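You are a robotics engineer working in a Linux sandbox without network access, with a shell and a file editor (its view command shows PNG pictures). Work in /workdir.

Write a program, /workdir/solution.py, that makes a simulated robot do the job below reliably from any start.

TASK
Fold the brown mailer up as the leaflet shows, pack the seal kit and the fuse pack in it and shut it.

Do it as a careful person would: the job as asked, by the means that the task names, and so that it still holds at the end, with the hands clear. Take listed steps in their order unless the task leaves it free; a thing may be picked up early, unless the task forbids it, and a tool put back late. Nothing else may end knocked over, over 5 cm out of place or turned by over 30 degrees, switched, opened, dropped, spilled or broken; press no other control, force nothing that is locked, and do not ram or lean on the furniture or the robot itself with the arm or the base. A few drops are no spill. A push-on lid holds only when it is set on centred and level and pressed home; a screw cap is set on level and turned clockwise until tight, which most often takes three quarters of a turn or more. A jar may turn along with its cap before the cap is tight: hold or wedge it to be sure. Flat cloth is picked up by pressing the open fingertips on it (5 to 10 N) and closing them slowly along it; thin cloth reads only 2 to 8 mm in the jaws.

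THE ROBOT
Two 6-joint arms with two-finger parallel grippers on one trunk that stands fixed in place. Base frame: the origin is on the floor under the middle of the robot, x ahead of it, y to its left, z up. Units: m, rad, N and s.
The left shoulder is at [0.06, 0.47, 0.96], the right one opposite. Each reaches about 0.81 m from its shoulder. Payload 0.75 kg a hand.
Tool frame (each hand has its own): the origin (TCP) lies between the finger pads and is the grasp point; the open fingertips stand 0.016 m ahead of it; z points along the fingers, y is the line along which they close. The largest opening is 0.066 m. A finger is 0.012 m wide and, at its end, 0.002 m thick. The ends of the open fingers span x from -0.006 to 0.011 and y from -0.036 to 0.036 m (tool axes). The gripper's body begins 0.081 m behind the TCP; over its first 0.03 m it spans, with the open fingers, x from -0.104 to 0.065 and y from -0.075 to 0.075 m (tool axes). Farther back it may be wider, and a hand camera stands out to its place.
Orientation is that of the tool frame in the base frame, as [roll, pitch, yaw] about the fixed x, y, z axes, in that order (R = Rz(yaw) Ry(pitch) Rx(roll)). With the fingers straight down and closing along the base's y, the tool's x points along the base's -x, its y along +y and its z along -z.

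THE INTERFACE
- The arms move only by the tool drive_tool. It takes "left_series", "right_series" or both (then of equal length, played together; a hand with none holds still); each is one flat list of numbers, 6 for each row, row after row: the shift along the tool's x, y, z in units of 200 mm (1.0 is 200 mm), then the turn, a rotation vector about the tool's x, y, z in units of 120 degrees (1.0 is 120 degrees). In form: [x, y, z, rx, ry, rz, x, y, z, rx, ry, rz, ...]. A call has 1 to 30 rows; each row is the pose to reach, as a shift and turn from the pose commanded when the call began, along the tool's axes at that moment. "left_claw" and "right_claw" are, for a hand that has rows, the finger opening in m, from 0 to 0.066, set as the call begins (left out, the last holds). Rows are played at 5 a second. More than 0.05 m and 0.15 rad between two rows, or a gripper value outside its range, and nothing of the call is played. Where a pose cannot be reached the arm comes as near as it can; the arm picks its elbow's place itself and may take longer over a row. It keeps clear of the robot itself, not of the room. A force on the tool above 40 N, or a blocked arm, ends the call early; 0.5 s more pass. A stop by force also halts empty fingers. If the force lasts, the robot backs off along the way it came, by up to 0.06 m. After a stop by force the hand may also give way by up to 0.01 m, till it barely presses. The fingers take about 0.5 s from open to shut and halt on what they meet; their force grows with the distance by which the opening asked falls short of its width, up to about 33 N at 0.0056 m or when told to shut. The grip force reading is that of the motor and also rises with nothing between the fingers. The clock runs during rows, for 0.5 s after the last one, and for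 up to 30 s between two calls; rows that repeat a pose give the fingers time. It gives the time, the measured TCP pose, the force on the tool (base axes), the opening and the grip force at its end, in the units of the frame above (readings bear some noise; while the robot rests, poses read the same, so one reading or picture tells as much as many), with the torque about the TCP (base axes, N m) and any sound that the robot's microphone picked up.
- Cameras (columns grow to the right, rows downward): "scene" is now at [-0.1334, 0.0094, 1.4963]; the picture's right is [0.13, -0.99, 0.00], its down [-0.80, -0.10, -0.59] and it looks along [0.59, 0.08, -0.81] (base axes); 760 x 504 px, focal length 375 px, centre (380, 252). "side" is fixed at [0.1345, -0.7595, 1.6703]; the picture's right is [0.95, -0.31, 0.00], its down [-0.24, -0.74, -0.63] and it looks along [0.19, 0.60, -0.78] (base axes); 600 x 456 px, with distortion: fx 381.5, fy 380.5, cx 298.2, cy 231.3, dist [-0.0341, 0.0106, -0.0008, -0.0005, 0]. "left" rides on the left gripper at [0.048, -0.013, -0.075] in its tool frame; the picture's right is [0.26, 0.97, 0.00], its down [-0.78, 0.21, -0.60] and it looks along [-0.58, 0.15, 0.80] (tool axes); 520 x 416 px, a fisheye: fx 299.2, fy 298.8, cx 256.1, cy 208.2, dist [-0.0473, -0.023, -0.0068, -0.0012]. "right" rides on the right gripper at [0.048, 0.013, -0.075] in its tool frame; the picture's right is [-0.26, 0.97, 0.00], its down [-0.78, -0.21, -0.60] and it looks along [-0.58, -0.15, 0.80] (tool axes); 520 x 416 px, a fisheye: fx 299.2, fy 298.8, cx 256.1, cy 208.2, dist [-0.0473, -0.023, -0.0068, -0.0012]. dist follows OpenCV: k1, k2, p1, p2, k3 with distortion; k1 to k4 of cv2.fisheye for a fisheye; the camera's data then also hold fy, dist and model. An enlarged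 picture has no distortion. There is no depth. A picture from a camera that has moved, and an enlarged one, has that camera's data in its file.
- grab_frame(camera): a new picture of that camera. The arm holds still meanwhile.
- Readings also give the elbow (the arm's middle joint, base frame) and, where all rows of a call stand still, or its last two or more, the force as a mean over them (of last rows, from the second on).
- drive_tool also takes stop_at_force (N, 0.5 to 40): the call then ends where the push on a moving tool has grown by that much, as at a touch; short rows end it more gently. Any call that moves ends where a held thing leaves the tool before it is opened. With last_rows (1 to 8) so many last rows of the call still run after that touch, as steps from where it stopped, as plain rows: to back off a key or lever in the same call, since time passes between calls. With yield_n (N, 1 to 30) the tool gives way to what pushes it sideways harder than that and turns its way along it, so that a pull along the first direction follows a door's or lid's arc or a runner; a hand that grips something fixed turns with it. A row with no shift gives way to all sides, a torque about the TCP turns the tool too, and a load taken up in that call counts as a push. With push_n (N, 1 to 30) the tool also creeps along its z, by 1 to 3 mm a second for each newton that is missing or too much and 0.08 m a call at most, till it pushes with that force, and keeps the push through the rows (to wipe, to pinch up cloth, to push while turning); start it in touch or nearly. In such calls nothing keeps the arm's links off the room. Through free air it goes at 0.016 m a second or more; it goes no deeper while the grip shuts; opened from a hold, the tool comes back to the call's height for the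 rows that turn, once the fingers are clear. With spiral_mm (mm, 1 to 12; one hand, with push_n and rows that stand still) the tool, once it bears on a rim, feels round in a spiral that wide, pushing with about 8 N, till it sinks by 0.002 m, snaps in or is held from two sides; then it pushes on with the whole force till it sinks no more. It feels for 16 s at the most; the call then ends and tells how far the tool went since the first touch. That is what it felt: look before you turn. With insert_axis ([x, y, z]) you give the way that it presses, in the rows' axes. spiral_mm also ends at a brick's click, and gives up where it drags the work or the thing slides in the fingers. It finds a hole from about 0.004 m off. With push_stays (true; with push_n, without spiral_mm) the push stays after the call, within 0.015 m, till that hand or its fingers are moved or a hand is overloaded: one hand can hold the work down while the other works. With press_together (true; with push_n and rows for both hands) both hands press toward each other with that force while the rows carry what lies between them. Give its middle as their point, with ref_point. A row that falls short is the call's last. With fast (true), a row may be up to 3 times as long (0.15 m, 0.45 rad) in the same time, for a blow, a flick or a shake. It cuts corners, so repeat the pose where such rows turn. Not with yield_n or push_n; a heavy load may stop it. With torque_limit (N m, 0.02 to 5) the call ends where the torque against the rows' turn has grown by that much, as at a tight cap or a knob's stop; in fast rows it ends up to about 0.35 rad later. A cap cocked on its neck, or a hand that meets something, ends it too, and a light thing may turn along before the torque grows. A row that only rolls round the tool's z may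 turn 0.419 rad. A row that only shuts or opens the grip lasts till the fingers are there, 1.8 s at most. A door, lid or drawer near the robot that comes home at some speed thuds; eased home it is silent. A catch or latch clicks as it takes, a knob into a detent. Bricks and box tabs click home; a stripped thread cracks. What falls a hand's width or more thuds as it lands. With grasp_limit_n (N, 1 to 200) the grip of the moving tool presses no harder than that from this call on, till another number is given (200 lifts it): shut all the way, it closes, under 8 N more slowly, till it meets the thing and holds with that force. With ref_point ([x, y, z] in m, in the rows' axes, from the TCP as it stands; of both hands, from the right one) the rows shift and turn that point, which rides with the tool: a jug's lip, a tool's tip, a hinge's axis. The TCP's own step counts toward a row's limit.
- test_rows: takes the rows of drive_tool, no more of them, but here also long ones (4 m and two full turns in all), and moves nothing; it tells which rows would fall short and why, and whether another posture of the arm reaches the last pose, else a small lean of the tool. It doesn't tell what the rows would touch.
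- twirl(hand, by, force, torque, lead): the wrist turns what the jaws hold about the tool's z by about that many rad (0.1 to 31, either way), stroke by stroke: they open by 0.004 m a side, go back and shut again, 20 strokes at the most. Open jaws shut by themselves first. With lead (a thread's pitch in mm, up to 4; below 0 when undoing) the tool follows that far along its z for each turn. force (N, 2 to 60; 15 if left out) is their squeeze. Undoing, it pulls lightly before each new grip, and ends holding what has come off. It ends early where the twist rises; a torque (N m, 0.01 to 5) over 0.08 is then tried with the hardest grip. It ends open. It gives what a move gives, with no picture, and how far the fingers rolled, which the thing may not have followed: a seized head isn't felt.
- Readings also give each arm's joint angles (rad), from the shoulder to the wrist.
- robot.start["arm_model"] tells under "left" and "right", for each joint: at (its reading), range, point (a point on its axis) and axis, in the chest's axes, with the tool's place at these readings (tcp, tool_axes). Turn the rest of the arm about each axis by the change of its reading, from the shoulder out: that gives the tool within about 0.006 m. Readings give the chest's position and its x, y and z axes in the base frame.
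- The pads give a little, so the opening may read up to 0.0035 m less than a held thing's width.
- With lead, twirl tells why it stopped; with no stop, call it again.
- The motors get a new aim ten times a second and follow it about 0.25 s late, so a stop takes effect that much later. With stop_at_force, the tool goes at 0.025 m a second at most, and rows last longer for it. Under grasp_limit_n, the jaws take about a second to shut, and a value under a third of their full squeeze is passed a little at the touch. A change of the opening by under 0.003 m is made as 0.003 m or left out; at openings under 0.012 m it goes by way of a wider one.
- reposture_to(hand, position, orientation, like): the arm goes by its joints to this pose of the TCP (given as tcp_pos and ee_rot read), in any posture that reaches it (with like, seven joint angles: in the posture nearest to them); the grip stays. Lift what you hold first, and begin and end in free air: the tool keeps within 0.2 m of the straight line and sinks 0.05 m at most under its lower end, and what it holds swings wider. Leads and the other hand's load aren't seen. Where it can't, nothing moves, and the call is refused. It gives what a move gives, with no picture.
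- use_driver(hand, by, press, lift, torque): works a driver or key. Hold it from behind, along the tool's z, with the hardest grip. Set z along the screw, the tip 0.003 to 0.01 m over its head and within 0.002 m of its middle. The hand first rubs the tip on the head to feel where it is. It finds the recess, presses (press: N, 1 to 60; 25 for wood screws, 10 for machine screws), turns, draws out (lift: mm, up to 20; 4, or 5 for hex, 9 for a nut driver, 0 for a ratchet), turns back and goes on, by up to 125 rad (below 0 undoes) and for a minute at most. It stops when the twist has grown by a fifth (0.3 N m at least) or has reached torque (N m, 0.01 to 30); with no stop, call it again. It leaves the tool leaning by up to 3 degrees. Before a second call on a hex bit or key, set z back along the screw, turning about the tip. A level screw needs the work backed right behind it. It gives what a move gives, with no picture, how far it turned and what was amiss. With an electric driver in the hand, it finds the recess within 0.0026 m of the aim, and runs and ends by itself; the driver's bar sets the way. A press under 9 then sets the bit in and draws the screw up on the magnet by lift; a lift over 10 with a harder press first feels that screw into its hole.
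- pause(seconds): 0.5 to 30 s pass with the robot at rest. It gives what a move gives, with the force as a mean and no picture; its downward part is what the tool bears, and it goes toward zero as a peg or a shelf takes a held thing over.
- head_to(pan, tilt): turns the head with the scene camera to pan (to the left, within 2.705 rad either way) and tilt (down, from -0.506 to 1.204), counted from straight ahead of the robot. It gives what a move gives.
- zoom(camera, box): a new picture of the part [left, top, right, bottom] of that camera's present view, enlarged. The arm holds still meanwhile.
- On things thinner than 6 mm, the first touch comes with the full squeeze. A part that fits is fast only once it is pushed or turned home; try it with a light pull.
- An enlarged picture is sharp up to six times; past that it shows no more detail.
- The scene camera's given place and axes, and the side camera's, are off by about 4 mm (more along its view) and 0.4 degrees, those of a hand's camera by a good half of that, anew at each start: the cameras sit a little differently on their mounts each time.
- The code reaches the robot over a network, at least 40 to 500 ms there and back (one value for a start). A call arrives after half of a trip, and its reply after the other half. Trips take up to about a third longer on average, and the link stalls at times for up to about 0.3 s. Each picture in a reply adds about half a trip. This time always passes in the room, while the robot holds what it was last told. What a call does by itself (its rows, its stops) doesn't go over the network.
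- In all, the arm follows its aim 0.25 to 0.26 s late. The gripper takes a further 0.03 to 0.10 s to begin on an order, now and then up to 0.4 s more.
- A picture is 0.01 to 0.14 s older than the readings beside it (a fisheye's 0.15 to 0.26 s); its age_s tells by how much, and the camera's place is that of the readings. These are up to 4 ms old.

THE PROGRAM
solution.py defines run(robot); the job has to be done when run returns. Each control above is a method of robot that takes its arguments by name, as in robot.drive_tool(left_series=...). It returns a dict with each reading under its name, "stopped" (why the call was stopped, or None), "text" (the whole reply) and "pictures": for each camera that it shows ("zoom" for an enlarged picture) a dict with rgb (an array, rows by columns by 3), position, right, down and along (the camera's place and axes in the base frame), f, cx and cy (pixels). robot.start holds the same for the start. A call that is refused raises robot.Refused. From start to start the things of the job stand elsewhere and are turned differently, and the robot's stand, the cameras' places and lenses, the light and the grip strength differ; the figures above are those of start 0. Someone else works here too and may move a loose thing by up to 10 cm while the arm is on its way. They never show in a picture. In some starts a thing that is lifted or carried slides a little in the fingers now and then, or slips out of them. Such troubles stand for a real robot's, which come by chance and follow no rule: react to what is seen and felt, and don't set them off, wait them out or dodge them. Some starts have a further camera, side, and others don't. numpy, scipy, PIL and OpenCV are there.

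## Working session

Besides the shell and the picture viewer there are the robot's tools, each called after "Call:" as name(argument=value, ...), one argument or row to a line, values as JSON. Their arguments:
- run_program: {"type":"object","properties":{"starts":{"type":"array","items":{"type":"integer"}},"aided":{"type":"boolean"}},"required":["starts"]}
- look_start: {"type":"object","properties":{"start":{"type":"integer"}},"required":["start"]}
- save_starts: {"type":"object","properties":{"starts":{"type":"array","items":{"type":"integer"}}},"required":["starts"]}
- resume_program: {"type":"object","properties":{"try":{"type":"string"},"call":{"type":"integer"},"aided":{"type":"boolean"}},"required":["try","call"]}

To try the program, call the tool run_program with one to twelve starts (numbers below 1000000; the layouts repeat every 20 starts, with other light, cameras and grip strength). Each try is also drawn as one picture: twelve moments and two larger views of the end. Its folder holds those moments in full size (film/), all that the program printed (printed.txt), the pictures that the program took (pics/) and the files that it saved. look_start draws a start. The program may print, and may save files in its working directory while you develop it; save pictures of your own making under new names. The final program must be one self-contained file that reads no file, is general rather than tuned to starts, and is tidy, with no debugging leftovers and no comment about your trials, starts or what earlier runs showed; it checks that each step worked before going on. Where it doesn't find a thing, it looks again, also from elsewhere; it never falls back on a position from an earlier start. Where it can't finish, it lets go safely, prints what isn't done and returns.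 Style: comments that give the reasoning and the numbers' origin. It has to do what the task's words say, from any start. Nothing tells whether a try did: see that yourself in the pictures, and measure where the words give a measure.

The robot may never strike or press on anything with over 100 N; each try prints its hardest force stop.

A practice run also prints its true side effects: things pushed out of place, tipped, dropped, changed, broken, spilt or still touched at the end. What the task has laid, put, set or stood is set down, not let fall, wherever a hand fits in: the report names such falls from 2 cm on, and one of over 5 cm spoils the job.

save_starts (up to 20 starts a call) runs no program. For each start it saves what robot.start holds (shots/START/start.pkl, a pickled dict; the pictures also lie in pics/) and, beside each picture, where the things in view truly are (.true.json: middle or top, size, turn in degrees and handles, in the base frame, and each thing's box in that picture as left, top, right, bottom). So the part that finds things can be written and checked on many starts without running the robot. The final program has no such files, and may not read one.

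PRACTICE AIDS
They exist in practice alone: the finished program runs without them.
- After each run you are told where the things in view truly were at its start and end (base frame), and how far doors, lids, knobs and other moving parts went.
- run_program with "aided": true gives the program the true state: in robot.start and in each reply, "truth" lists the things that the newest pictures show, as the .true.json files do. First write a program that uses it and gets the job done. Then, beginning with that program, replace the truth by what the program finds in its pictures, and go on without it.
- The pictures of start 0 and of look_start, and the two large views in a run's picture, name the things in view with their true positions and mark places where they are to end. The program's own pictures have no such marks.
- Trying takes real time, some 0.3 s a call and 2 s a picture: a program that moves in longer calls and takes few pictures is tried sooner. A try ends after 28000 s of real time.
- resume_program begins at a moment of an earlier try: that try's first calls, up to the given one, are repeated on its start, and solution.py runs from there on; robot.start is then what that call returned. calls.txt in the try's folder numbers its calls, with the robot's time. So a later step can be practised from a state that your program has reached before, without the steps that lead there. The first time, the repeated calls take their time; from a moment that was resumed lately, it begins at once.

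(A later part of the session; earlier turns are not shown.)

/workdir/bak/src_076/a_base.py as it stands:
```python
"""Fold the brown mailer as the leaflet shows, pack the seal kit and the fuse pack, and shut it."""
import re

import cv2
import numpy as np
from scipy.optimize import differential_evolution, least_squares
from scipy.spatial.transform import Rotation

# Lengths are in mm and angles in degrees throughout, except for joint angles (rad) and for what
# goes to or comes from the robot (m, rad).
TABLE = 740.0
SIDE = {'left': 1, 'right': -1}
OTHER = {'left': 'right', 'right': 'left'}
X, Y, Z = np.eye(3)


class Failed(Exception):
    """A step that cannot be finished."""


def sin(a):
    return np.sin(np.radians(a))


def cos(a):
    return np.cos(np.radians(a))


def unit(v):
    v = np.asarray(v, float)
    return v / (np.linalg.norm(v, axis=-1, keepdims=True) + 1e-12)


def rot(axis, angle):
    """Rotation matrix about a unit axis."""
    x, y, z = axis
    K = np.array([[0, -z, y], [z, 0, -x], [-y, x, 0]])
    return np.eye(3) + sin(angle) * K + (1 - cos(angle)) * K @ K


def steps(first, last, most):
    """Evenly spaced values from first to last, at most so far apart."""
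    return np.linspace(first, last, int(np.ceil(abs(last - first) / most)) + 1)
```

View /workdir/tmp/a.png

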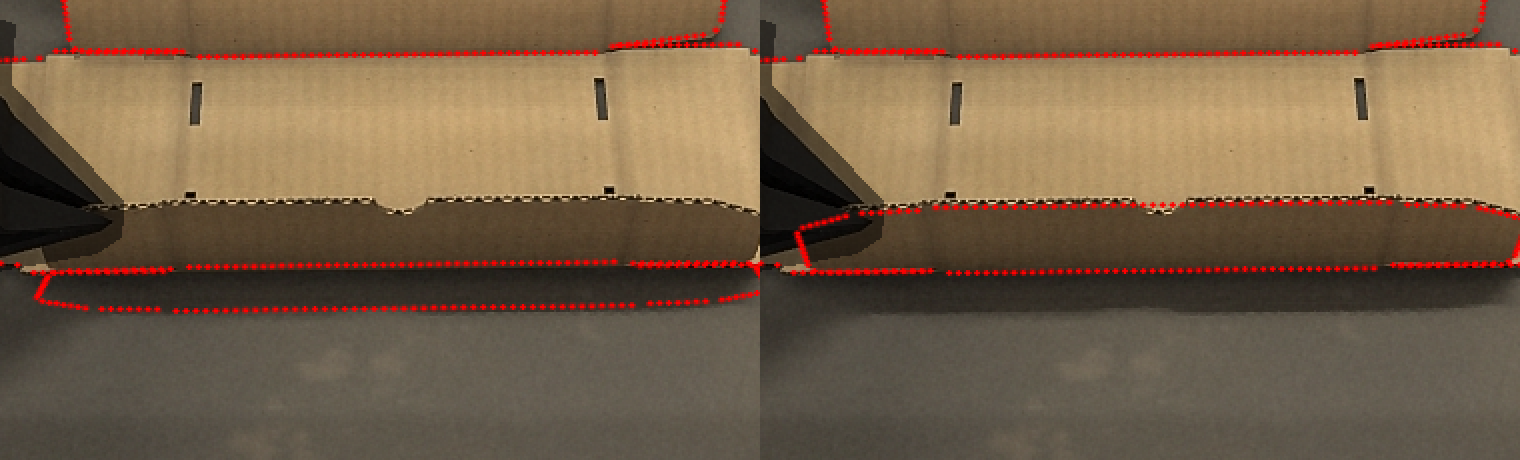

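```bash
cd /workdir && wc -l src/*.py && cat src/a_base.py src/b_arm.py
```

```text
   53 src/a_base.py
  217 src/b_arm.py
  108 src/c_mailer.py
  121 src/d_view.py
  217 src/e_sight.py
  619 src/f_job.py
 1335 total
"""Fold the brown mailer as the leaflet shows, pack the seal kit and the fuse pack, and shut it."""
import re
from contextlib import suppress
from functools import cached_property

import cv2
import numpy as np
from scipy.optimize import differential_evolution, least_squares
from scipy.spatial import cKDTree
from scipy.spatial.transform import Rotation

# Lengths are in mm and angles in degrees throughout, except for joint angles (rad) and for what
# goes to or comes from the robot (m, rad).
TABLE = 740.0
SIDE = {'left': 1, 'right': -1}
OTHER = {'left': 'right', 'right': 'left'}
X, Y, Z = np.eye(3)
CHANCE = np.random.default_rng(0)


class Failed(Exception):
    """A step that cannot be finished."""


class Unseen(Failed):
    """A thing that the picture does not show."""


def sin(a):
    return np.sin(np.radians(a))


def cos(a):
    return np.cos(np.radians(a))


def unit(v):
    v = np.asarray(v, float)
    return v / (np.linalg.norm(v, axis=-1, keepdims=True) + 1e-12)


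def rot(axis, angle):
    """Rotation matrix about a unit axis."""
    x, y, z = axis
    K = np.array([[0, -z, y], [z, 0, -x], [-y, x, 0]])
    return np.eye(3) + sin(angle) * K + (1 - cos(angle)) * K @ K


def steps(first, last, most):
    """Evenly spaced values from first to last, at most so far apart."""
    return np.linspace(first, last, int(np.ceil(abs(last - first) / most)) + 1)


# ---------------------------------------------------------------------------------------------
# The arms
# ---------------------------------------------------------------------------------------------
# Link lengths as in robot.start["arm_model"]. Poses are those of the point between the
# fingertips, which stands TIP ahead of the TCP, since all folding is done with the very tips.
UPPER_X, UPPER_Z, FOREARM, HAND, TIP = 59.55, 300.0, 300.0, 216.0, 16.0
Q_MIN = np.array([-3.05, -1.81, 0.27, -3.05, -1.83, -3.05])
Q_MAX = np.array([3.05, 1.21, 3.05, 3.05, 2.18, 3.05])
SHORTFALL = np.array([0, 0, 0, 0, 0, 0.3])  # a little less roll leaves the fingertips in place
OPEN = 66.0
ROWS_PER_S = 5
DOWN = np.diag([-1.0, 1.0, -1.0])
# The joints, identified from command minus reading: the lag from dry friction (rad), the sag
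# (rad for each mm of the hand's lever about the joint) and the stiffness (N mm/rad).
FRICTION = np.array([2.7, 14.0, 6.0, 2.5, 3.0, 2.5]) * 1e-3
SAG = np.array([0, 41, 27, 65, 35, 0]) * 1e-6
STIFFNESS = np.array([65, 250, 250, 40, 55, 20]) * 1e3


def shoulder(hand):
    return np.array([60.0, 470.0 * SIDE[hand], 960.0])


def chain(hand, q):
    """Fingertip position, tool axes, and each joint's axis and a point on it."""
    a = np.degrees(q)
    waist = rot(Z, a[0])
    elbow = shoulder(hand) + waist @ rot(Y, a[1]) @ [UPPER_X, 0, UPPER_Z]
    fore = waist @ rot(Y, a[1] + a[2]) @ rot(Z, a[3])
    wrist = elbow + FOREARM * fore[:, 2]
    R = fore @ rot(Y, a[4]) @ rot(Z, a[5])
    axes = np.array([Z, waist[:, 1], waist[:, 1], fore[:, 2], fore[:, 1], R[:, 2]])
    points = np.array([shoulder(hand), shoulder(hand), elbow, wrist, wrist, wrist])
    return wrist + HAND * R[:, 2], R, axes, points


def solve(hand, p, R, near=None):
    """Joint angles for a pose, elbow up; with near, the wrist posture closest to those angles."""
    d = p - HAND * R[:, 2] - shoulder(hand)
    upper, bent, reach = np.hypot(UPPER_X, UPPER_Z), np.arctan2(UPPER_X, UPPER_Z), np.linalg.norm(d)
    rise = np.arccos(np.clip((upper**2 + reach**2 - FOREARM**2) / (2 * upper * reach), -1, 1))
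    bend = np.arccos(np.clip((reach**2 - upper**2 - FOREARM**2) / (2 * upper * FOREARM), -1, 1))
    arm = [np.arctan2(d[1], d[0]), np.arctan2(np.hypot(d[0], d[1]), d[2]) - rise - bent, bend + bent]
    M = (rot(Z, np.degrees(arm[0])) @ rot(Y, np.degrees(arm[1] + arm[2]))).T @ R
    both = [np.array(arm + [np.arctan2(s * M[1, 2], s * M[0, 2]), s * np.arccos(np.clip(M[2, 2], -1, 1)),
                            np.arctan2(s * M[2, 1], -s * M[2, 0])]) for s in (1, -1)]
    if near is None:
        return both[0]
    return near + min(((q - near + np.pi) % (2 * np.pi) - np.pi for q in both), key=lambda d: abs(d).sum())


def step_between(hand, first, last):
    """The TCP's shift and turn from one set of joint angles to another, in the first one's tool axes."""
    (p0, R0), (p, R) = chain(hand, first)[:2], chain(hand, last)[:2]
    return (p - p0 - TIP * (R[:, 2] - R0[:, 2])) @ R0, Rotation.from_matrix(R0.T @ R).as_rotvec(degrees=True)


class Arm:
    """One arm's state. Its joints truly stand a constant offset from their readings, and its
    base a constant shift from where it is said to be."""

    def __init__(self, hand, reply):
        self.hand = hand
        self.offset, self.shift = np.zeros(6), np.zeros(3)
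        self.sense = np.zeros(6)
        self.read(reply)
        self.adopt(self.reading)

    def read(self, reply):
        s = -SIDE[self.hand]
        rough = np.array(reply[self.hand + '_joint angles'])[[0, 1, 3, 4, 5, 6]] * [s, 1, 1, s, 1, s]
        R = Rotation.from_euler('xyz', reply[self.hand + '_ee_rot']).as_matrix()
        self.reading = solve(self.hand, 1000 * np.array(reply[self.hand + '_tcp_pos']) + TIP * R[:, 2], R, rough)
        self.width = 1000 * reply[self.hand + '_gripper_width']

    def adopt(self, command):
        """Take over a command that the robot has set by itself."""
        self.command, self.goal, self.force = command, self.reading, np.zeros(3)

    def forward(self, q):
        p, R = chain(self.hand, q + self.offset)[:2]
        return p + self.shift, R

    def inverse(self, p, R, near=None):
        return solve(self.hand, p - self.shift, R, near) - self.offset

    def pose(self):
        return self.forward(self.reading)

    def aim(self):
        return self.forward(self.goal)

    def holding(self, q, force=np.zeros(3)):
        """The command that holds the soft joints at q and has the fingertips push with a force."""
        tip, R, axes, points = chain(self.hand, q)
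        lever = np.cross(axes, points[3] + 100 * R[:, 2] - points)[:, 2]
        return q + SAG * lever + np.cross(axes, tip - points) @ force / STIFFNESS

    def lead(self, q, force):
        """That command, and so much more as to overcome the friction on the way there."""
        self.sense = np.clip(self.sense + (q - self.goal) / 0.001, -1, 1)
        self.goal, self.force = q, force
        return self.holding(q, force) + FRICTION * self.sense


class Arms:
    """Moves the fingertips through true poses, making up for offsets, friction and sag."""

    def __init__(self, robot):
        self.robot = robot
        self.arm = {hand: Arm(hand, robot.start) for hand in SIDE}
        self.clicks = 0
        self.commands_known = False

    def __getitem__(self, hand):
        return self.arm[hand]

    def note(self, reply):
        for arm in self.arm.values():
            arm.read(reply)
        self.clicks += str(reply.get('heard')).count('click')
        return reply

    def wait(self, seconds):
        self.note(self.robot.pause(seconds=seconds))

    def reposture(self, hand, p, R):
        """Go to a pose by the robot's own path; this also makes its command known exactly."""
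        q, s = solve(hand, p, R), -SIDE[hand]
        self.note(self.robot.reposture_to(
            hand=hand, position=((p - TIP * R[:, 2]) / 1000).tolist(),
            orientation=Rotation.from_matrix(R).as_euler('xyz').tolist(),
            like=np.insert(q * [s, 1, 1, s, 1, s], 2, 0).tolist()))
        self.arm[hand].adopt(q)

    def plan(self, paths, speed, swing):
        """Rows of (joint angles, force) for each hand, through its waypoints (p, R[, force])."""
        rows = {hand: [(self.arm[hand].goal, self.arm[hand].force)] for hand in paths}
        count = max(map(len, paths.values()))
        for i in range(count):
            legs, n = {}, 1
            for hand, path in paths.items():
                p, R, force = (*path[min(i, len(path) - 1)], np.zeros(3))[:3]
                q0, force0 = rows[hand][-1]
                p0, R0 = self.arm[hand].forward(q0)
                turn, dq = Rotation.from_matrix(R0.T @ R).as_rotvec(), self.arm[hand].inverse(p, R) - q0
                legs[hand] = p0, p - p0, R0, turn, q0, dq, force0, force - force0
                n = max(n, np.linalg.norm(p - p0) * ROWS_PER_S / speed, np.linalg.norm(force - force0) / 6,
                        abs(dq).max() / 0.25 if i in swing else np.linalg.norm(turn) / 0.12)
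            n = int(np.ceil(n - 1e-3))
            times = [(k + 1) / n for k in range(n)]
            if i == count - 1 and speed > 45:
                times[-1:] = [1 - 0.25 / n, 1]  # ease in, or the soft joints overshoot
            for hand, (p0, dp, R0, turn, q0, dq, force0, dforce) in legs.items():
                for t in times:
                    R = R0 @ Rotation.from_rotvec(turn * t).as_matrix()
                    q = q0 + dq * t if i in swing else self.arm[hand].inverse(p0 + dp * t, R, rows[hand][-1][0])
                    within = np.clip(q, Q_MIN, Q_MAX)
                    if (abs(q - within) > SHORTFALL).any():
                        raise Failed('a pose is out of the %s arm\'s reach' % hand + str((i, q.round(2))))
                    rows[hand].append((within, force0 + dforce * t))
        return {hand: r[1:] for hand, r in rows.items()}

    def move(self, paths, speed=120, swing=(), claws=None, dwell=0, laden=False, **options):
        """Follow the waypoints in straight lines; the legs listed in swing go by the joints."""
        rows = self.plan(paths, speed, swing)
        idle = {hand: arm.command for hand, arm in self.arm.items()}
        wanted = [dict(idle, **{hand: self.arm[hand].lead(*step) for hand, step in zip(rows, row)})
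                  for row in zip(*(r + r[-1:] * dwell for r in rows.values()))]
        options.update({hand + '_claw': width / 1000 for hand, width in (claws or {}).items()}, fast=bool(swing))
        hands = list(rows)
        while wanted:
            wanted = self.shorten(wanted, bool(swing))
            reply = self.play(wanted[:30], hands, options)
            done, stopped = 30, reply['stopped'] or next((key for key in reply if 'out of reach' in key), None)
            if stopped:
                # Any stop makes both arms hold where they are. Card that slides out from
                # between open jaws counts as a lost hold, which is no reason to give up.
                harmless = 'left the tool' in stopped and not laden
                self.commands_known = False
                for arm in self.arm.values():
                    arm.command = arm.holding(arm.reading)
                    if not harmless:
                        arm.adopt(arm.command)
                if not harmless:
                    raise Failed(stopped)
                row = re.search(r'row (\d+)', stopped)
                done, hands = max(1, int(row[1]) - 1) if row else 29, list(SIDE)
                wanted.append(wanted[-1])
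            wanted = wanted[done:]

    def shorten(self, wanted, fast):
        """Split up commands: a row may go 50 mm and 8.6 degrees, a fast one farther."""
        commands = [{hand: arm.command for hand, arm in self.arm.items()}]
        for new in wanted:
            last = commands[-1]
            size = np.max([np.linalg.norm(step_between(hand, last[hand], new[hand]), axis=1) for hand in SIDE], axis=0)
            parts = steps(0, 1, 1 / max(1, *size / ((80, 18) if fast else (48, 8))))[1:]
            commands += [{hand: last[hand] + t * (new[hand] - last[hand]) for hand in SIDE} for t in parts]
        return commands[1:]

    def play(self, commands, hands, options):
        series = {}
        for hand in hands:
            rows = [step_between(hand, self.arm[hand].command, command[hand]) for command in commands]
            series[hand + '_series'] = (np.array(rows) / [[200], [120]]).ravel().tolist()
            self.arm[hand].command = commands[-1][hand]
        return self.note(self.robot.drive_tool(**series, **options))

    def stay(self, hand):
        return (*self.arm[hand].aim(), self.arm[hand].force)

    def grip(self, hands, width, **options):
        """Set the opening with the hands at rest; in motion, the robot may take it for a lost hold."""
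        self.move({hand: [self.stay(hand)] for hand in hands}, claws={hand: width for hand in hands}, **options)
```

```bash
cd /workdir && cat src/c_mailer.py src/d_view.py
```

```text
# ---------------------------------------------------------------------------------------------
# The mailer
# ---------------------------------------------------------------------------------------------
# Its frame: u from the middle of the floor toward the lid, v to the left, w up from the table.
# The panels were measured on rectified pictures of the flat blank. Each has its parent, the way
# it points when flat, its crease's distance from the middle, and its outline, whose last side is
# the crease. A fold angle is 0 when flat and 90 in the finished box.
POSE = ('x', 'y', 'yaw')
THICK = 2.8
WALL, END, SIDE_WALL, HEIGHT, LID, WING = 59.0, 95.0, 98.2, 63.0, 114.5, 87.0
EAR_OUTLINE = [(62, 95), (62, 146), (66, 150), (104, 150), (117.5, 125), (120, 95)]
WING_OUTLINE = [(123.5, 87), (125, 96), (130, 106), (138, 115), (148, 124), (160, 133), (173, 140.5),
                (211, 140.5), (229.5, 87)]
TUCK_HALF = [(236.5, 81.5), (270.5, 81.5), (279, 80), (286, 75), (291, 68), (292.5, 59.5)]


def blank_panels():
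    def band(u0, u1, v):
        return [(u0, v), (u1, v), (u1, -v), (u0, -v)]

    panels = {'floor': (None, X, 0, band(-WALL, WALL, SIDE_WALL)),
              'front': ('floor', -X, WALL, band(-WALL, -122, END)),
              'back': ('floor', X, WALL, band(WALL, 122, END)),
              'lid': ('back', X, 122, band(122, 236.5, WING)),
              'tuck': ('lid', X, 236.5, TUCK_HALF + [(u, -v) for u, v in TUCK_HALF[::-1]])}
    for side, s in SIDE.items():
        for name, parent, outline in (
                ('front ear', 'front', [(-u, v) for u, v in EAR_OUTLINE]),
                ('back ear', 'back', EAR_OUTLINE),
                ('wing', 'lid', WING_OUTLINE),
                ('outer', 'floor', np.fliplr(band(SIDE_WALL, 161.3, 60.5))),
                ('top', side + ' outer', np.fliplr(band(161.3, 168.1, 56.5))),
                ('inner', side + ' top', [(56, 168.1), (53.5, 229), (-53.5, 229), (-56, 168.1)])):
            panels[side + ' ' + name] = (parent, s * Y, outline[0][1], np.array(outline) * [1, s])
    return {name: (parent, way, crease, np.array(outline, float))
            for name, (parent, way, crease, outline) in panels.items()}


PANELS = blank_panels()


def spring(name, angle):
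    """The moment (N mm) with which a fresh crease resists; about 45 % of a fold is elastic."""
    outline = PANELS[name][3]
    return np.linalg.norm(outline[0] - outline[-1]) * np.radians(0.45 * angle + 7)


def placements(state):
    """For each panel, the rotation and shift that take its flat (u, v, w) to the base frame."""
    placed = {'floor': (rot(Z, state['yaw']), np.array([state['x'], state['y'], TABLE]))}
    for name, (parent, way, crease, _) in PANELS.items():
        if parent:
            R, t = placed[parent]
            fold, pivot = rot((way[1], -way[0], 0), state[name]), way * crease + Z * THICK / 2
            placed[name] = R @ fold, t + R @ (pivot - fold @ pivot)
    return placed


def edge_points():
    """Points along the panels' edges. For each: its panel's number, whether it is on that panel's
    crease and, in the flat, itself, a neighbour along the edge and a neighbour outside it."""
    rows = []
    for number, (name, (parent, _, _, outline)) in enumerate(PANELS.items()):
        for i in range(len(outline)) if parent else ():
            a, b = outline[i - 1], outline[i]
            along = unit(b - a)
            out = np.array([along[1], -along[0]])
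            out *= np.sign(out @ (a - outline.mean(axis=0)))
            for t in steps(0, np.linalg.norm(b - a), 4)[1:-1]:
                p = a + t * along
                if not any(owner == name and abs(p @ way[:2] - crease) < 1 for owner, way, crease, _ in PANELS.values()):
                    rows.append((number, number if i else list(PANELS).index(parent), [(*q, THICK) for q in (p, p + along, p + out)]))
    return map(np.array, zip(*rows))


def panel_map():
    """The number of the panel at each mm of the flat blank, with the floor's middle at [300, 300]."""
    numbers = np.full((600, 600), 255, np.uint8)
    for number, (*_, outline) in enumerate(PANELS.values()):
        cv2.fillPoly(numbers, [(outline[:, ::-1] + 300).round().astype(np.int32)], number)
    return numbers


EDGE_PANEL, EDGE_PARENT, EDGES = edge_points()
ON_CREASE = EDGE_PANEL != EDGE_PARENT
RIM, PANEL_MAP = EDGES[~ON_CREASE], panel_map()


def edges_from(eye, state):
    """The edge points of the faces that are turned to an eye, and which of them it can see."""
    R, t = map(np.array, zip(*placements(state).values()))
    eyes = (eye - t)[:, None] @ R
    outside = eyes[..., 2:] < 0
    flat = EDGES - (outside[EDGE_PANEL] | outside[EDGE_PARENT]) * THICK * Z
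    points = flat @ R[EDGE_PANEL].transpose(0, 2, 1) + t[EDGE_PANEL, None]
    rays = (points[:, 0] - eye) @ R
    share = (THICK / 2 - eyes[..., 2]) / rays[..., 2]
    u, v = np.clip(eyes[..., :2] + rays[..., :2] * share[..., None] + 300.5, 0, 599).astype(int).transpose(2, 0, 1)
    covered = ((PANEL_MAP[u, v] == np.arange(len(R))[:, None]) & (share < 0.997)).any(axis=0)
    unfolded = np.array([abs(state.get(name, 0)) < 15 for name in PANELS])
    return points, ~covered & ~(ON_CREASE & unfolded[EDGE_PANEL])


def on_table(points, pose):
    """Points of a thing that lies at (x, y, yaw), in the base frame."""
    return points @ rot(Z, pose[2]).T + [pose[0], pose[1], TABLE]


# ---------------------------------------------------------------------------------------------
# Pictures
# ---------------------------------------------------------------------------------------------
def corners(low, high):
    return np.array([(x, y, z) for x in (low[0], high[0]) for y in (low[1], high[1]) for z in (low[2], high[2])], float)


def twisted(frame, twist):
    """A frame (origin, axes), shifted and turned in its own axes by six numbers."""
    return frame[0] + frame[1] @ twist[:3], frame[1] @ cv2.Rodrigues(np.radians(twist[3:]))[0]


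def twist_between(first, last):
    return np.r_[(last[0] - first[0]) @ first[1], Rotation.from_matrix(first[1].T @ last[1]).as_rotvec(degrees=True)]


def search(score, middle, reach, rounds, crowd=12):
    """The best numbers within reach of the middle, by a global search."""
    bounds = np.c_[np.subtract(middle, reach), np.add(middle, reach)]
    return differential_evolution(lambda x: -score(x), bounds, maxiter=rounds, popsize=crowd, recombination=0.9,
                                  tol=0, polish=False, seed=CHANCE, x0=middle).x


class View:
    """A picture with its camera. Behind the given convex bodies and outside, its values are NaN."""

    def __init__(self, picture, bodies=(), twist=np.zeros(6)):
        axes = np.array([picture[key] for key in ('right', 'down', 'along')]).T
        self.frame = twisted((1000 * np.array(picture['position']), Rotation.from_matrix(axes).as_matrix()), twist)
        self.focal = np.array([picture['f'], picture.get('fy', picture['f'])])
        self.centre = np.array([picture['cx'], picture['cy']]) - 0.5
        self.fisheye = picture['dist'] if picture.get('model') == 'fisheye' else None
        rgb = cv2.GaussianBlur(np.asarray(picture['rgb'], np.float32), (0, 0), 0.8)
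        for body in bodies:
            cv2.fillConvexPoly(rgb, self.hull(body), [np.nan] * 3)
        self.rgb = rgb
        red, green, blue = cv2.split(rgb)
        self.grey = (red + green + blue) / 3
        self.warmth = (red - blue) / (red + blue + 10)

    def project(self, points, frame=None):
        origin, axes = frame or self.frame
        d = (points - origin) @ axes
        if self.fisheye is None:
            return d[..., :2] / d[..., 2:] * self.focal + self.centre
        r = np.hypot(d[..., :1], d[..., 1:2]) + 1e-9
        angle = np.minimum(np.arctan2(r, d[..., 2:]), 1.25)
        return d[..., :2] / r * angle * np.polyval([*self.fisheye[::-1], 1], angle**2) * self.focal + self.centre

    def hull(self, body):
        return cv2.convexHull(self.project(body).round().astype(np.int32))

    def at_height(self, pixels, z):
        """Where the rays through pixels of a plain picture meet a level plane."""
        origin, axes = self.frame
        rays = (pixels - self.centre) / self.focal @ axes[:, :2].T + axes[:, 2]
        return origin + rays * (z - origin[2]) / rays[..., 2:]

    @staticmethod
    def sample(image, pixels):
        return cv2.remap(image, pixels.astype(np.float32), None, cv2.INTER_LINEAR, borderValue=np.nan)

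    def contrast(self, pixels):
        """How many of these pairs of pixels have the first on card and the second on the table.

        Card is warmer and brighter; where it is overexposed, it is only brighter.
        """
        warmer = self.sample(self.warmth, pixels) @ [1, -1] / 0.12
        brighter = np.log(self.sample(self.grey, pixels) + 10) @ [1, -1] / 0.25
        return np.nansum(np.clip([warmer, brighter], -1, 1)) / 2

    @cached_property
    def distances(self):
        """For eight directions, each pixel's distance from the nearest edge that runs about that way."""
        dx, dy = (np.nan_to_num(125 * cv2.Sobel(np.log(self.rgb + 20), -1, *order)) for order in ((1, 0), (0, 1)))
        strongest = np.hypot(dx, dy).argmax(axis=2)[..., None]
        dx, dy = (np.take_along_axis(d, strongest, 2)[..., 0] for d in (dx, dy))
        edges = cv2.Canny(np.int16(dx), np.int16(dy), 25, 50, L2gradient=True) > 0
        askew = [abs(np.sin(np.arctan2(-dx, dy) - k * np.pi / 8)) > 0.4 for k in range(8)]
        maps = [cv2.distanceTransform(np.uint8(wrong | ~edges), cv2.DIST_L2, 3) + 0 * self.grey for wrong in askew]
        return np.pad(maps, ((0, 0), (1, 1), (1, 1)), constant_values=np.nan)

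    def misses(self, points):
        """For edge points in sight: how far each lies from an edge in the picture, and how long it shows."""
        at, along = np.moveaxis(self.project(points[:, :2]), 1, 0)
        column, row = np.clip(at + 1.5, 0, np.subtract(self.distances.shape[:0:-1], 1)).astype(int).T
        way = np.round(np.arctan2(*(along - at).T[::-1]) * 8 / np.pi).astype(int) % 8
        distance, length = self.distances[way, row, column], np.linalg.norm(along - at, axis=1)
        # Edges that coincide in the picture share their length, or the fit would seek that out.
        first, second = cKDTree(at).query_pairs(4, output_type='ndarray').T
        overlap = 1 - np.linalg.norm(at[first] - at[second], axis=1) / 4
        crowd = length + np.bincount(np.r_[first, second], np.r_[overlap * length[second], overlap * length[first]], len(at))
        return distance[distance >= 0], (length / np.maximum(crowd, 1))[distance >= 0]

    def fit_edges(self, rim, start, spread, reaches, either=False):
        """Adjust some numbers till the rim that they give lies on the picture's edges.

        Those are bright to dark, or either way. Each round looks so many pixels to each side.
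        Gives the numbers, their covariance and which points found an edge.
        """
        x, prior = np.array(start, float), np.diag(1 / np.square(spread, dtype=float))
        for reach in reaches:
            at, along, out = np.moveaxis(rim(x), 1, 0)
            normal = unit((along - at) @ [[0, 1], [-1, 0]])
            normal *= np.sign((normal * (out - at)).sum(axis=1, keepdims=True))
            shifts = np.arange(-reach - 1, reach + 1.1, 0.25)
            profile = self.sample(self.grey, at[:, None] + normal[:, None] * shifts[:, None])
            drop = np.nan_to_num(profile[:, :-6] + profile[:, 1:-5] - profile[:, 5:-1] - profile[:, 6:]) / 2
            if either:
                drop = abs(drop) * 1.5 / (1 + (shifts[3:-3] / reach)**2)
            seen, found = drop.max(axis=1) > 10, shifts[3:-3][drop.argmax(axis=1)]
            slope = np.stack([((rim(x + 0.01 * e)[:, 0] - at) * normal).sum(axis=1) / 0.01 for e in np.eye(len(x))], 1)
            step = 0 * x
            for scale in np.geomspace(reach, max(0.7, reach / 5), 6):
                weight = seen / (1 + ((found - slope @ step) / scale)**2)**2
                information = slope.T * weight @ slope + prior
                step = np.linalg.solve(information, slope.T @ (weight * found) - prior @ (x - start))
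            x += step
        return x, np.linalg.inv(information), weight > 0.1
```

```bash
cd /workdir && cat src/e_sight.py
```

```text
# ---------------------------------------------------------------------------------------------
# Calibration
# ---------------------------------------------------------------------------------------------
DECK = corners((0, -600, 813), (184, 600, 836))
PAIRS = np.concatenate([RIM[k::9, :1] + (RIM[k::9, 2:] - RIM[k::9, :1]) * [[-d], [d]] for k, d in ((0, 5), (3, 13), (6, 28))])
# How far off each thing usually is: the joints' readings (rad), an arm's base, a hand's camera and the scene camera.
JOINT_SPREAD = np.array([15, 15, 15, 40, 40, 40]) * 1e-3
BASE_SPREAD = np.array([4, 4, 1])
MOUNT_SPREAD = np.array([2.5, 2.5, 3.5, 0.25, 0.25, 0.25])
SCENE_SPREAD = np.array([4, 4, 7, 0.4, 0.4, 0.4])


def arm_bodies(arm):
    """Convex bodies that cover an arm with a margin, beginning with the two fingers."""
    p, R, _, joints = chain(arm.hand, arm.reading + arm.offset)
    sections = ((4, 10, (-4, 7)), (-30, 21, (0, 19)), (-63, 32, (4, 31)), (-92, 26, (4, 31)))
    hand = [np.array([(x, s * (arm.width / 2 + y), z) for z, half, ys in sections for x in (-half, half) for y in ys])
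            for s in (-1, 1)]
    hand += [corners(*box) for box in (((-35, -80, -122), (35, 80, -86)), ((-35, -35, -216), (35, 35, -116)),
                                       ((-122, -27, -160), (0, 27, -100)), ((0, -30, -118), (72, 30, -80)))]
    links = [np.vstack([joints[i] + corners([-42] * 3, [42] * 3) for i in ends]) for ends in ((1, 2), (2, 3))]
    return [arm.shift + body for body in [p + part @ R.T for part in hand] + links]


class Sighting:
    """A picture of the flat blank, which tells where its camera truly was."""

    def __init__(self, view, hand=None, reading=None):
        self.view, self.hand, self.reading = view, hand, reading
        if hand:
            p, R = chain(hand, reading)[:2]
            self.mount = (view.frame[0] - p) @ R, R.T @ view.frame[1]

    def camera(self, twist, offset, shift):
        if not self.hand:
            return twisted(self.view.frame, twist)
        p, R = chain(self.hand, self.reading + offset)[:2]
        return twisted((p + shift + R @ self.mount[0], R @ self.mount[1]), twist)

    def measure(self, frame, pose, reaches):
        rim = on_table(RIM, pose)
        twist, covariance, found = self.view.fit_edges(
            lambda twist: self.view.project(rim, twisted(frame, twist)), np.zeros(6), [10] * 3 + [3] * 3, reaches)
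        origin, axes = twisted(frame, twist)
        self.seen = (origin - on_table(0 * Z, pose)) @ rot(Z, pose[2]), rot(Z, -pose[2]) @ axes
        # The links give a little, differently in each posture.
        slack = np.diag([0.4] * 3 + [0.15] * 3)**2 * bool(self.hand)
        self.weight, self.found = np.linalg.inv(np.linalg.cholesky(covariance + slack)), found.sum()

    def misfit(self, frame, pose):
        return self.weight @ twist_between((on_table(self.seen[0], pose), rot(Z, pose[2]) @ self.seen[1]), frame)


def adjust(sightings, pose):
    """The errors that explain the sightings best.

    Gives the blank's pose and, for each camera, its twist on its mount, the offsets of its arm's
    joints and the shift of its arm's base.
    """
    spread = np.concatenate([(30, 30, 5), SCENE_SPREAD] + [MOUNT_SPREAD, JOINT_SPREAD, BASE_SPREAD] * 2)
    usual = np.r_[pose, np.zeros(36)]
    x, pairs = usual.copy(), on_table(PAIRS, pose)

    def errors(x):
        return {None: (x[3:9], None, None), 'left': np.split(x[9:24], [6, 12]), 'right': np.split(x[24:], [6, 12])}

    def misfits(x):
        error = errors(x)
        return np.concatenate([s.misfit(s.camera(*error[s.hand]), x[:3]) for s in sightings] + [(x - usual) / spread])

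    for hand in SIDE:
        twist, offset, shift = errors(x)[hand]
        offset[:] = search(lambda trial: sum(s.view.contrast(s.view.project(pairs, s.camera(twist, trial, shift)))
                                             for s in sightings if s.hand == hand), offset, 3.2 * JOINT_SPREAD, 18)
    for reaches in ((14, 8, 4, 3), (5, 3, 3)):
        for s in sightings:
            s.measure(s.camera(*errors(x)[s.hand]), x[:3], reaches)
        x = least_squares(misfits, x, x_scale=spread, loss='cauchy', f_scale=reaches[0] / 2).x
    agreeing = [s.hand for s, misfit in zip(sightings, misfits(x)[:-len(x)].reshape(-1, 6))
                if s.found > 70 and abs(misfit).max() < 4]
    if min(agreeing.count(hand) for hand in SIDE) < 5:
        raise Failed('the cameras do not agree on where the blank lies')
    return x[:3], errors(x)


# ---------------------------------------------------------------------------------------------
# Seeing the things
# ---------------------------------------------------------------------------------------------
# The cartons' sizes, in the order of packing: the smaller one lies on the larger one.
CARTONS = {'seal kit': (125, 52, 19), 'fuse pack': (110, 48, 18)}
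# Weights for the logarithms of red, green and blue. Yellow differs from brown by its green.
HUES = {'seal kit': (-1, 0, 1), 'fuse pack': (-2, 3, -1)}


def carton_body(size, pose, level=0):
    return on_table(corners((-size[0] / 2, -size[1] / 2, level), (size[0] / 2, size[1] / 2, level + size[2])), pose)


def coloured(view, name):
    """Where the picture has more of a carton's hue than the table and the card have."""
    hue = np.log(view.rgb + 10) @ np.float32(HUES[name])
    return hue > max(np.nanmedian(hue), -0.2) + 0.3


class MailerFit:
    """Moves and folds the model of the mailer till its edges lie on those of a picture."""

    def __init__(self, view, state):
        self.view, self.eye, self.state = view, view.frame[0], dict(state)

    def misses(self, state):
        points, visible = edges_from(self.eye, state)
        return self.view.misses(points[visible])

    def agreement(self):
        distance, length = self.misses(self.state)
        return length[distance < 2.5].sum() / (length.sum() + 10)

    def search(self, ranges, tolerance=3, crowd=12):
        def score(values):
            distance, length = self.misses({**self.state, **dict(zip(ranges, values))})
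            return length @ (np.exp(-distance / tolerance) - 0.45)

        now = [self.state[key] for key in ranges]
        low, high = np.array(list(ranges.values()), float).T
        best = search(score, (low + high) / 2, (high - low) / 2, 9 * len(ranges), crowd)
        if score(best) > score(now) + 3:
            self.state.update(zip(ranges, best))

    def refine(self, folds):
        keys, visible = [*POSE, *folds], edges_from(self.eye, self.state)[1]

        def rim(values):
            return self.view.project(edges_from(self.eye, {**self.state, **dict(zip(keys, values))})[0][visible])

        start = [self.state[key] for key in keys]
        self.state.update(zip(keys, self.view.fit_edges(rim, start, [5, 5, 2] + [3] * len(folds), (6, 3, 2), True)[0]))


class Sight:
    """Looks through the scene camera."""

    def __init__(self, robot, arms):
        self.robot, self.arms, self.twist = robot, arms, np.zeros(6)
        self.pan = self.whole = None

    def face(self, pan):
        if pan != self.pan:
            self.robot.head_to(pan=pan, tilt=0.95)
            self.pan, self.whole = pan, View(self.robot.grab_frame(camera='scene')['pictures']['scene'])

    def zoom(self, points, hidden=()):
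        pixels = np.clip(self.whole.project(points), 0, self.whole.grey.shape[::-1])
        reply = self.robot.zoom(camera='scene', box=[int(v) for v in (*pixels.min(axis=0), *pixels.max(axis=0))])
        bodies = [body for hand in SIDE for body in arm_bodies(self.arms[hand])]
        return View(reply['pictures']['zoom'], [DECK, *bodies, *hidden], self.twist)

    def blank(self):
        """A view of the flat blank, and its (x, y, yaw)."""
        view = self.zoom(corners((220, -380, TABLE), (680, 420, TABLE)))
        rough = search(lambda pose: view.contrast(view.project(on_table(PAIRS, pose))), (330, 0, 0), (180, 280, 55), 25, 100)
        pose, _, found = view.fit_edges(lambda pose: view.project(on_table(RIM, pose)), rough, (10, 10, 3), (8, 4, 3))
        if found.sum() < 150:
            raise Unseen('the flat blank is not in sight')
        return view, pose

    def mailer(self, expected, loose):
        """The mailer's pose and fold angles. Each group of loose folds is searched within its ranges."""
        for reach, effort in (((14, 14, 6), (5, 12)), ((130, 130, 40), (12, 60))):
            middle = np.array([expected['x'], expected['y'], TABLE])
            box = np.r_[corners((-150 - reach[0], -235 - reach[1], 0), (190, 235 + reach[1], 0)), [[150, 0, 245]]]
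            fit = MailerFit(self.zoom(middle + box), expected)
            fit.search({key: (expected[key] - r, expected[key] + r) for key, r in zip(POSE, reach)}, *effort)
            for ranges in loose:
                fit.refine([key for group in loose for key in group])
                fit.search(ranges)
            fit.refine([key for group in loose for key in group])
            self.debug = fit
            if fit.agreement() > 0.7:
                return fit.state
        raise Unseen('the mailer cannot be made out')

    def from_hand(self, hand):
        self.arms.wait(0.5)
        view = View(self.robot.grab_frame(camera=hand)['pictures'][hand], arm_bodies(self.arms[hand])[:2])
        return Sighting(view, hand, self.arms[hand].reading)

    def carton(self, name, around, level=0, hidden=()):
        """A carton's (x, y, yaw) if it lies flat near a place, on a level so far above the table."""
        size = CARTONS[name]
        view = self.zoom(carton_body((260, 260, 0), (*around[:2], 0), level), hidden)
        colour, blue = coloured(view, name), view.rgb[..., 2]
        label = (blue > 1.7 * np.nanpercentile(blue, 40)) & (abs(view.warmth - 0.05) < 0.15)
        mask = cv2.morphologyEx(np.uint8(colour | label), cv2.MORPH_CLOSE, np.ones((15, 15)))
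        votes = np.float32(np.where(np.isnan(blue), 0, mask + colour * 1.0 - 0.5))

        def inside(pose):
            return cv2.fillConvexPoly(0 * mask, view.hull(carton_body(size, pose, level)), 1)

        pose = search(lambda pose: cv2.sumElems(cv2.copyTo(votes, inside(pose)))[0], (*around[:2], 0), (50, 50, 100), 35)
        shown = (inside(pose) > 0) & (blue >= 0)
        self.debug = view, mask, mask[shown].sum() / (shown.sum() + 1), colour[shown].sum() / (shown.sum() + 1)
        return pose if mask[shown].sum() > 0.7 * shown.sum() and colour[shown].sum() > 0.25 * shown.sum() else None

    def find(self, name):
        """A carton's (x, y, yaw) on the table, looked for where its colour shows most."""
        view = self.zoom(corners((220, -560, TABLE), (760, 560, TABLE)))
        _, _, stats, middles = cv2.connectedComponentsWithStats(np.uint8(coloured(view, name)))
        blobs = [(area, x, y) for area, (x, y, _) in zip(stats[1:, -1], view.at_height(middles[1:], TABLE + 15))
                 if area > 30 and 150 < x < 800 and abs(y) < 600]
        for _, *around in sorted(blobs, reverse=True)[:3]:
            pose = self.carton(name, around)
            if pose is not None:
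                return pose
        raise Unseen('the %s is not in sight' % name)
```

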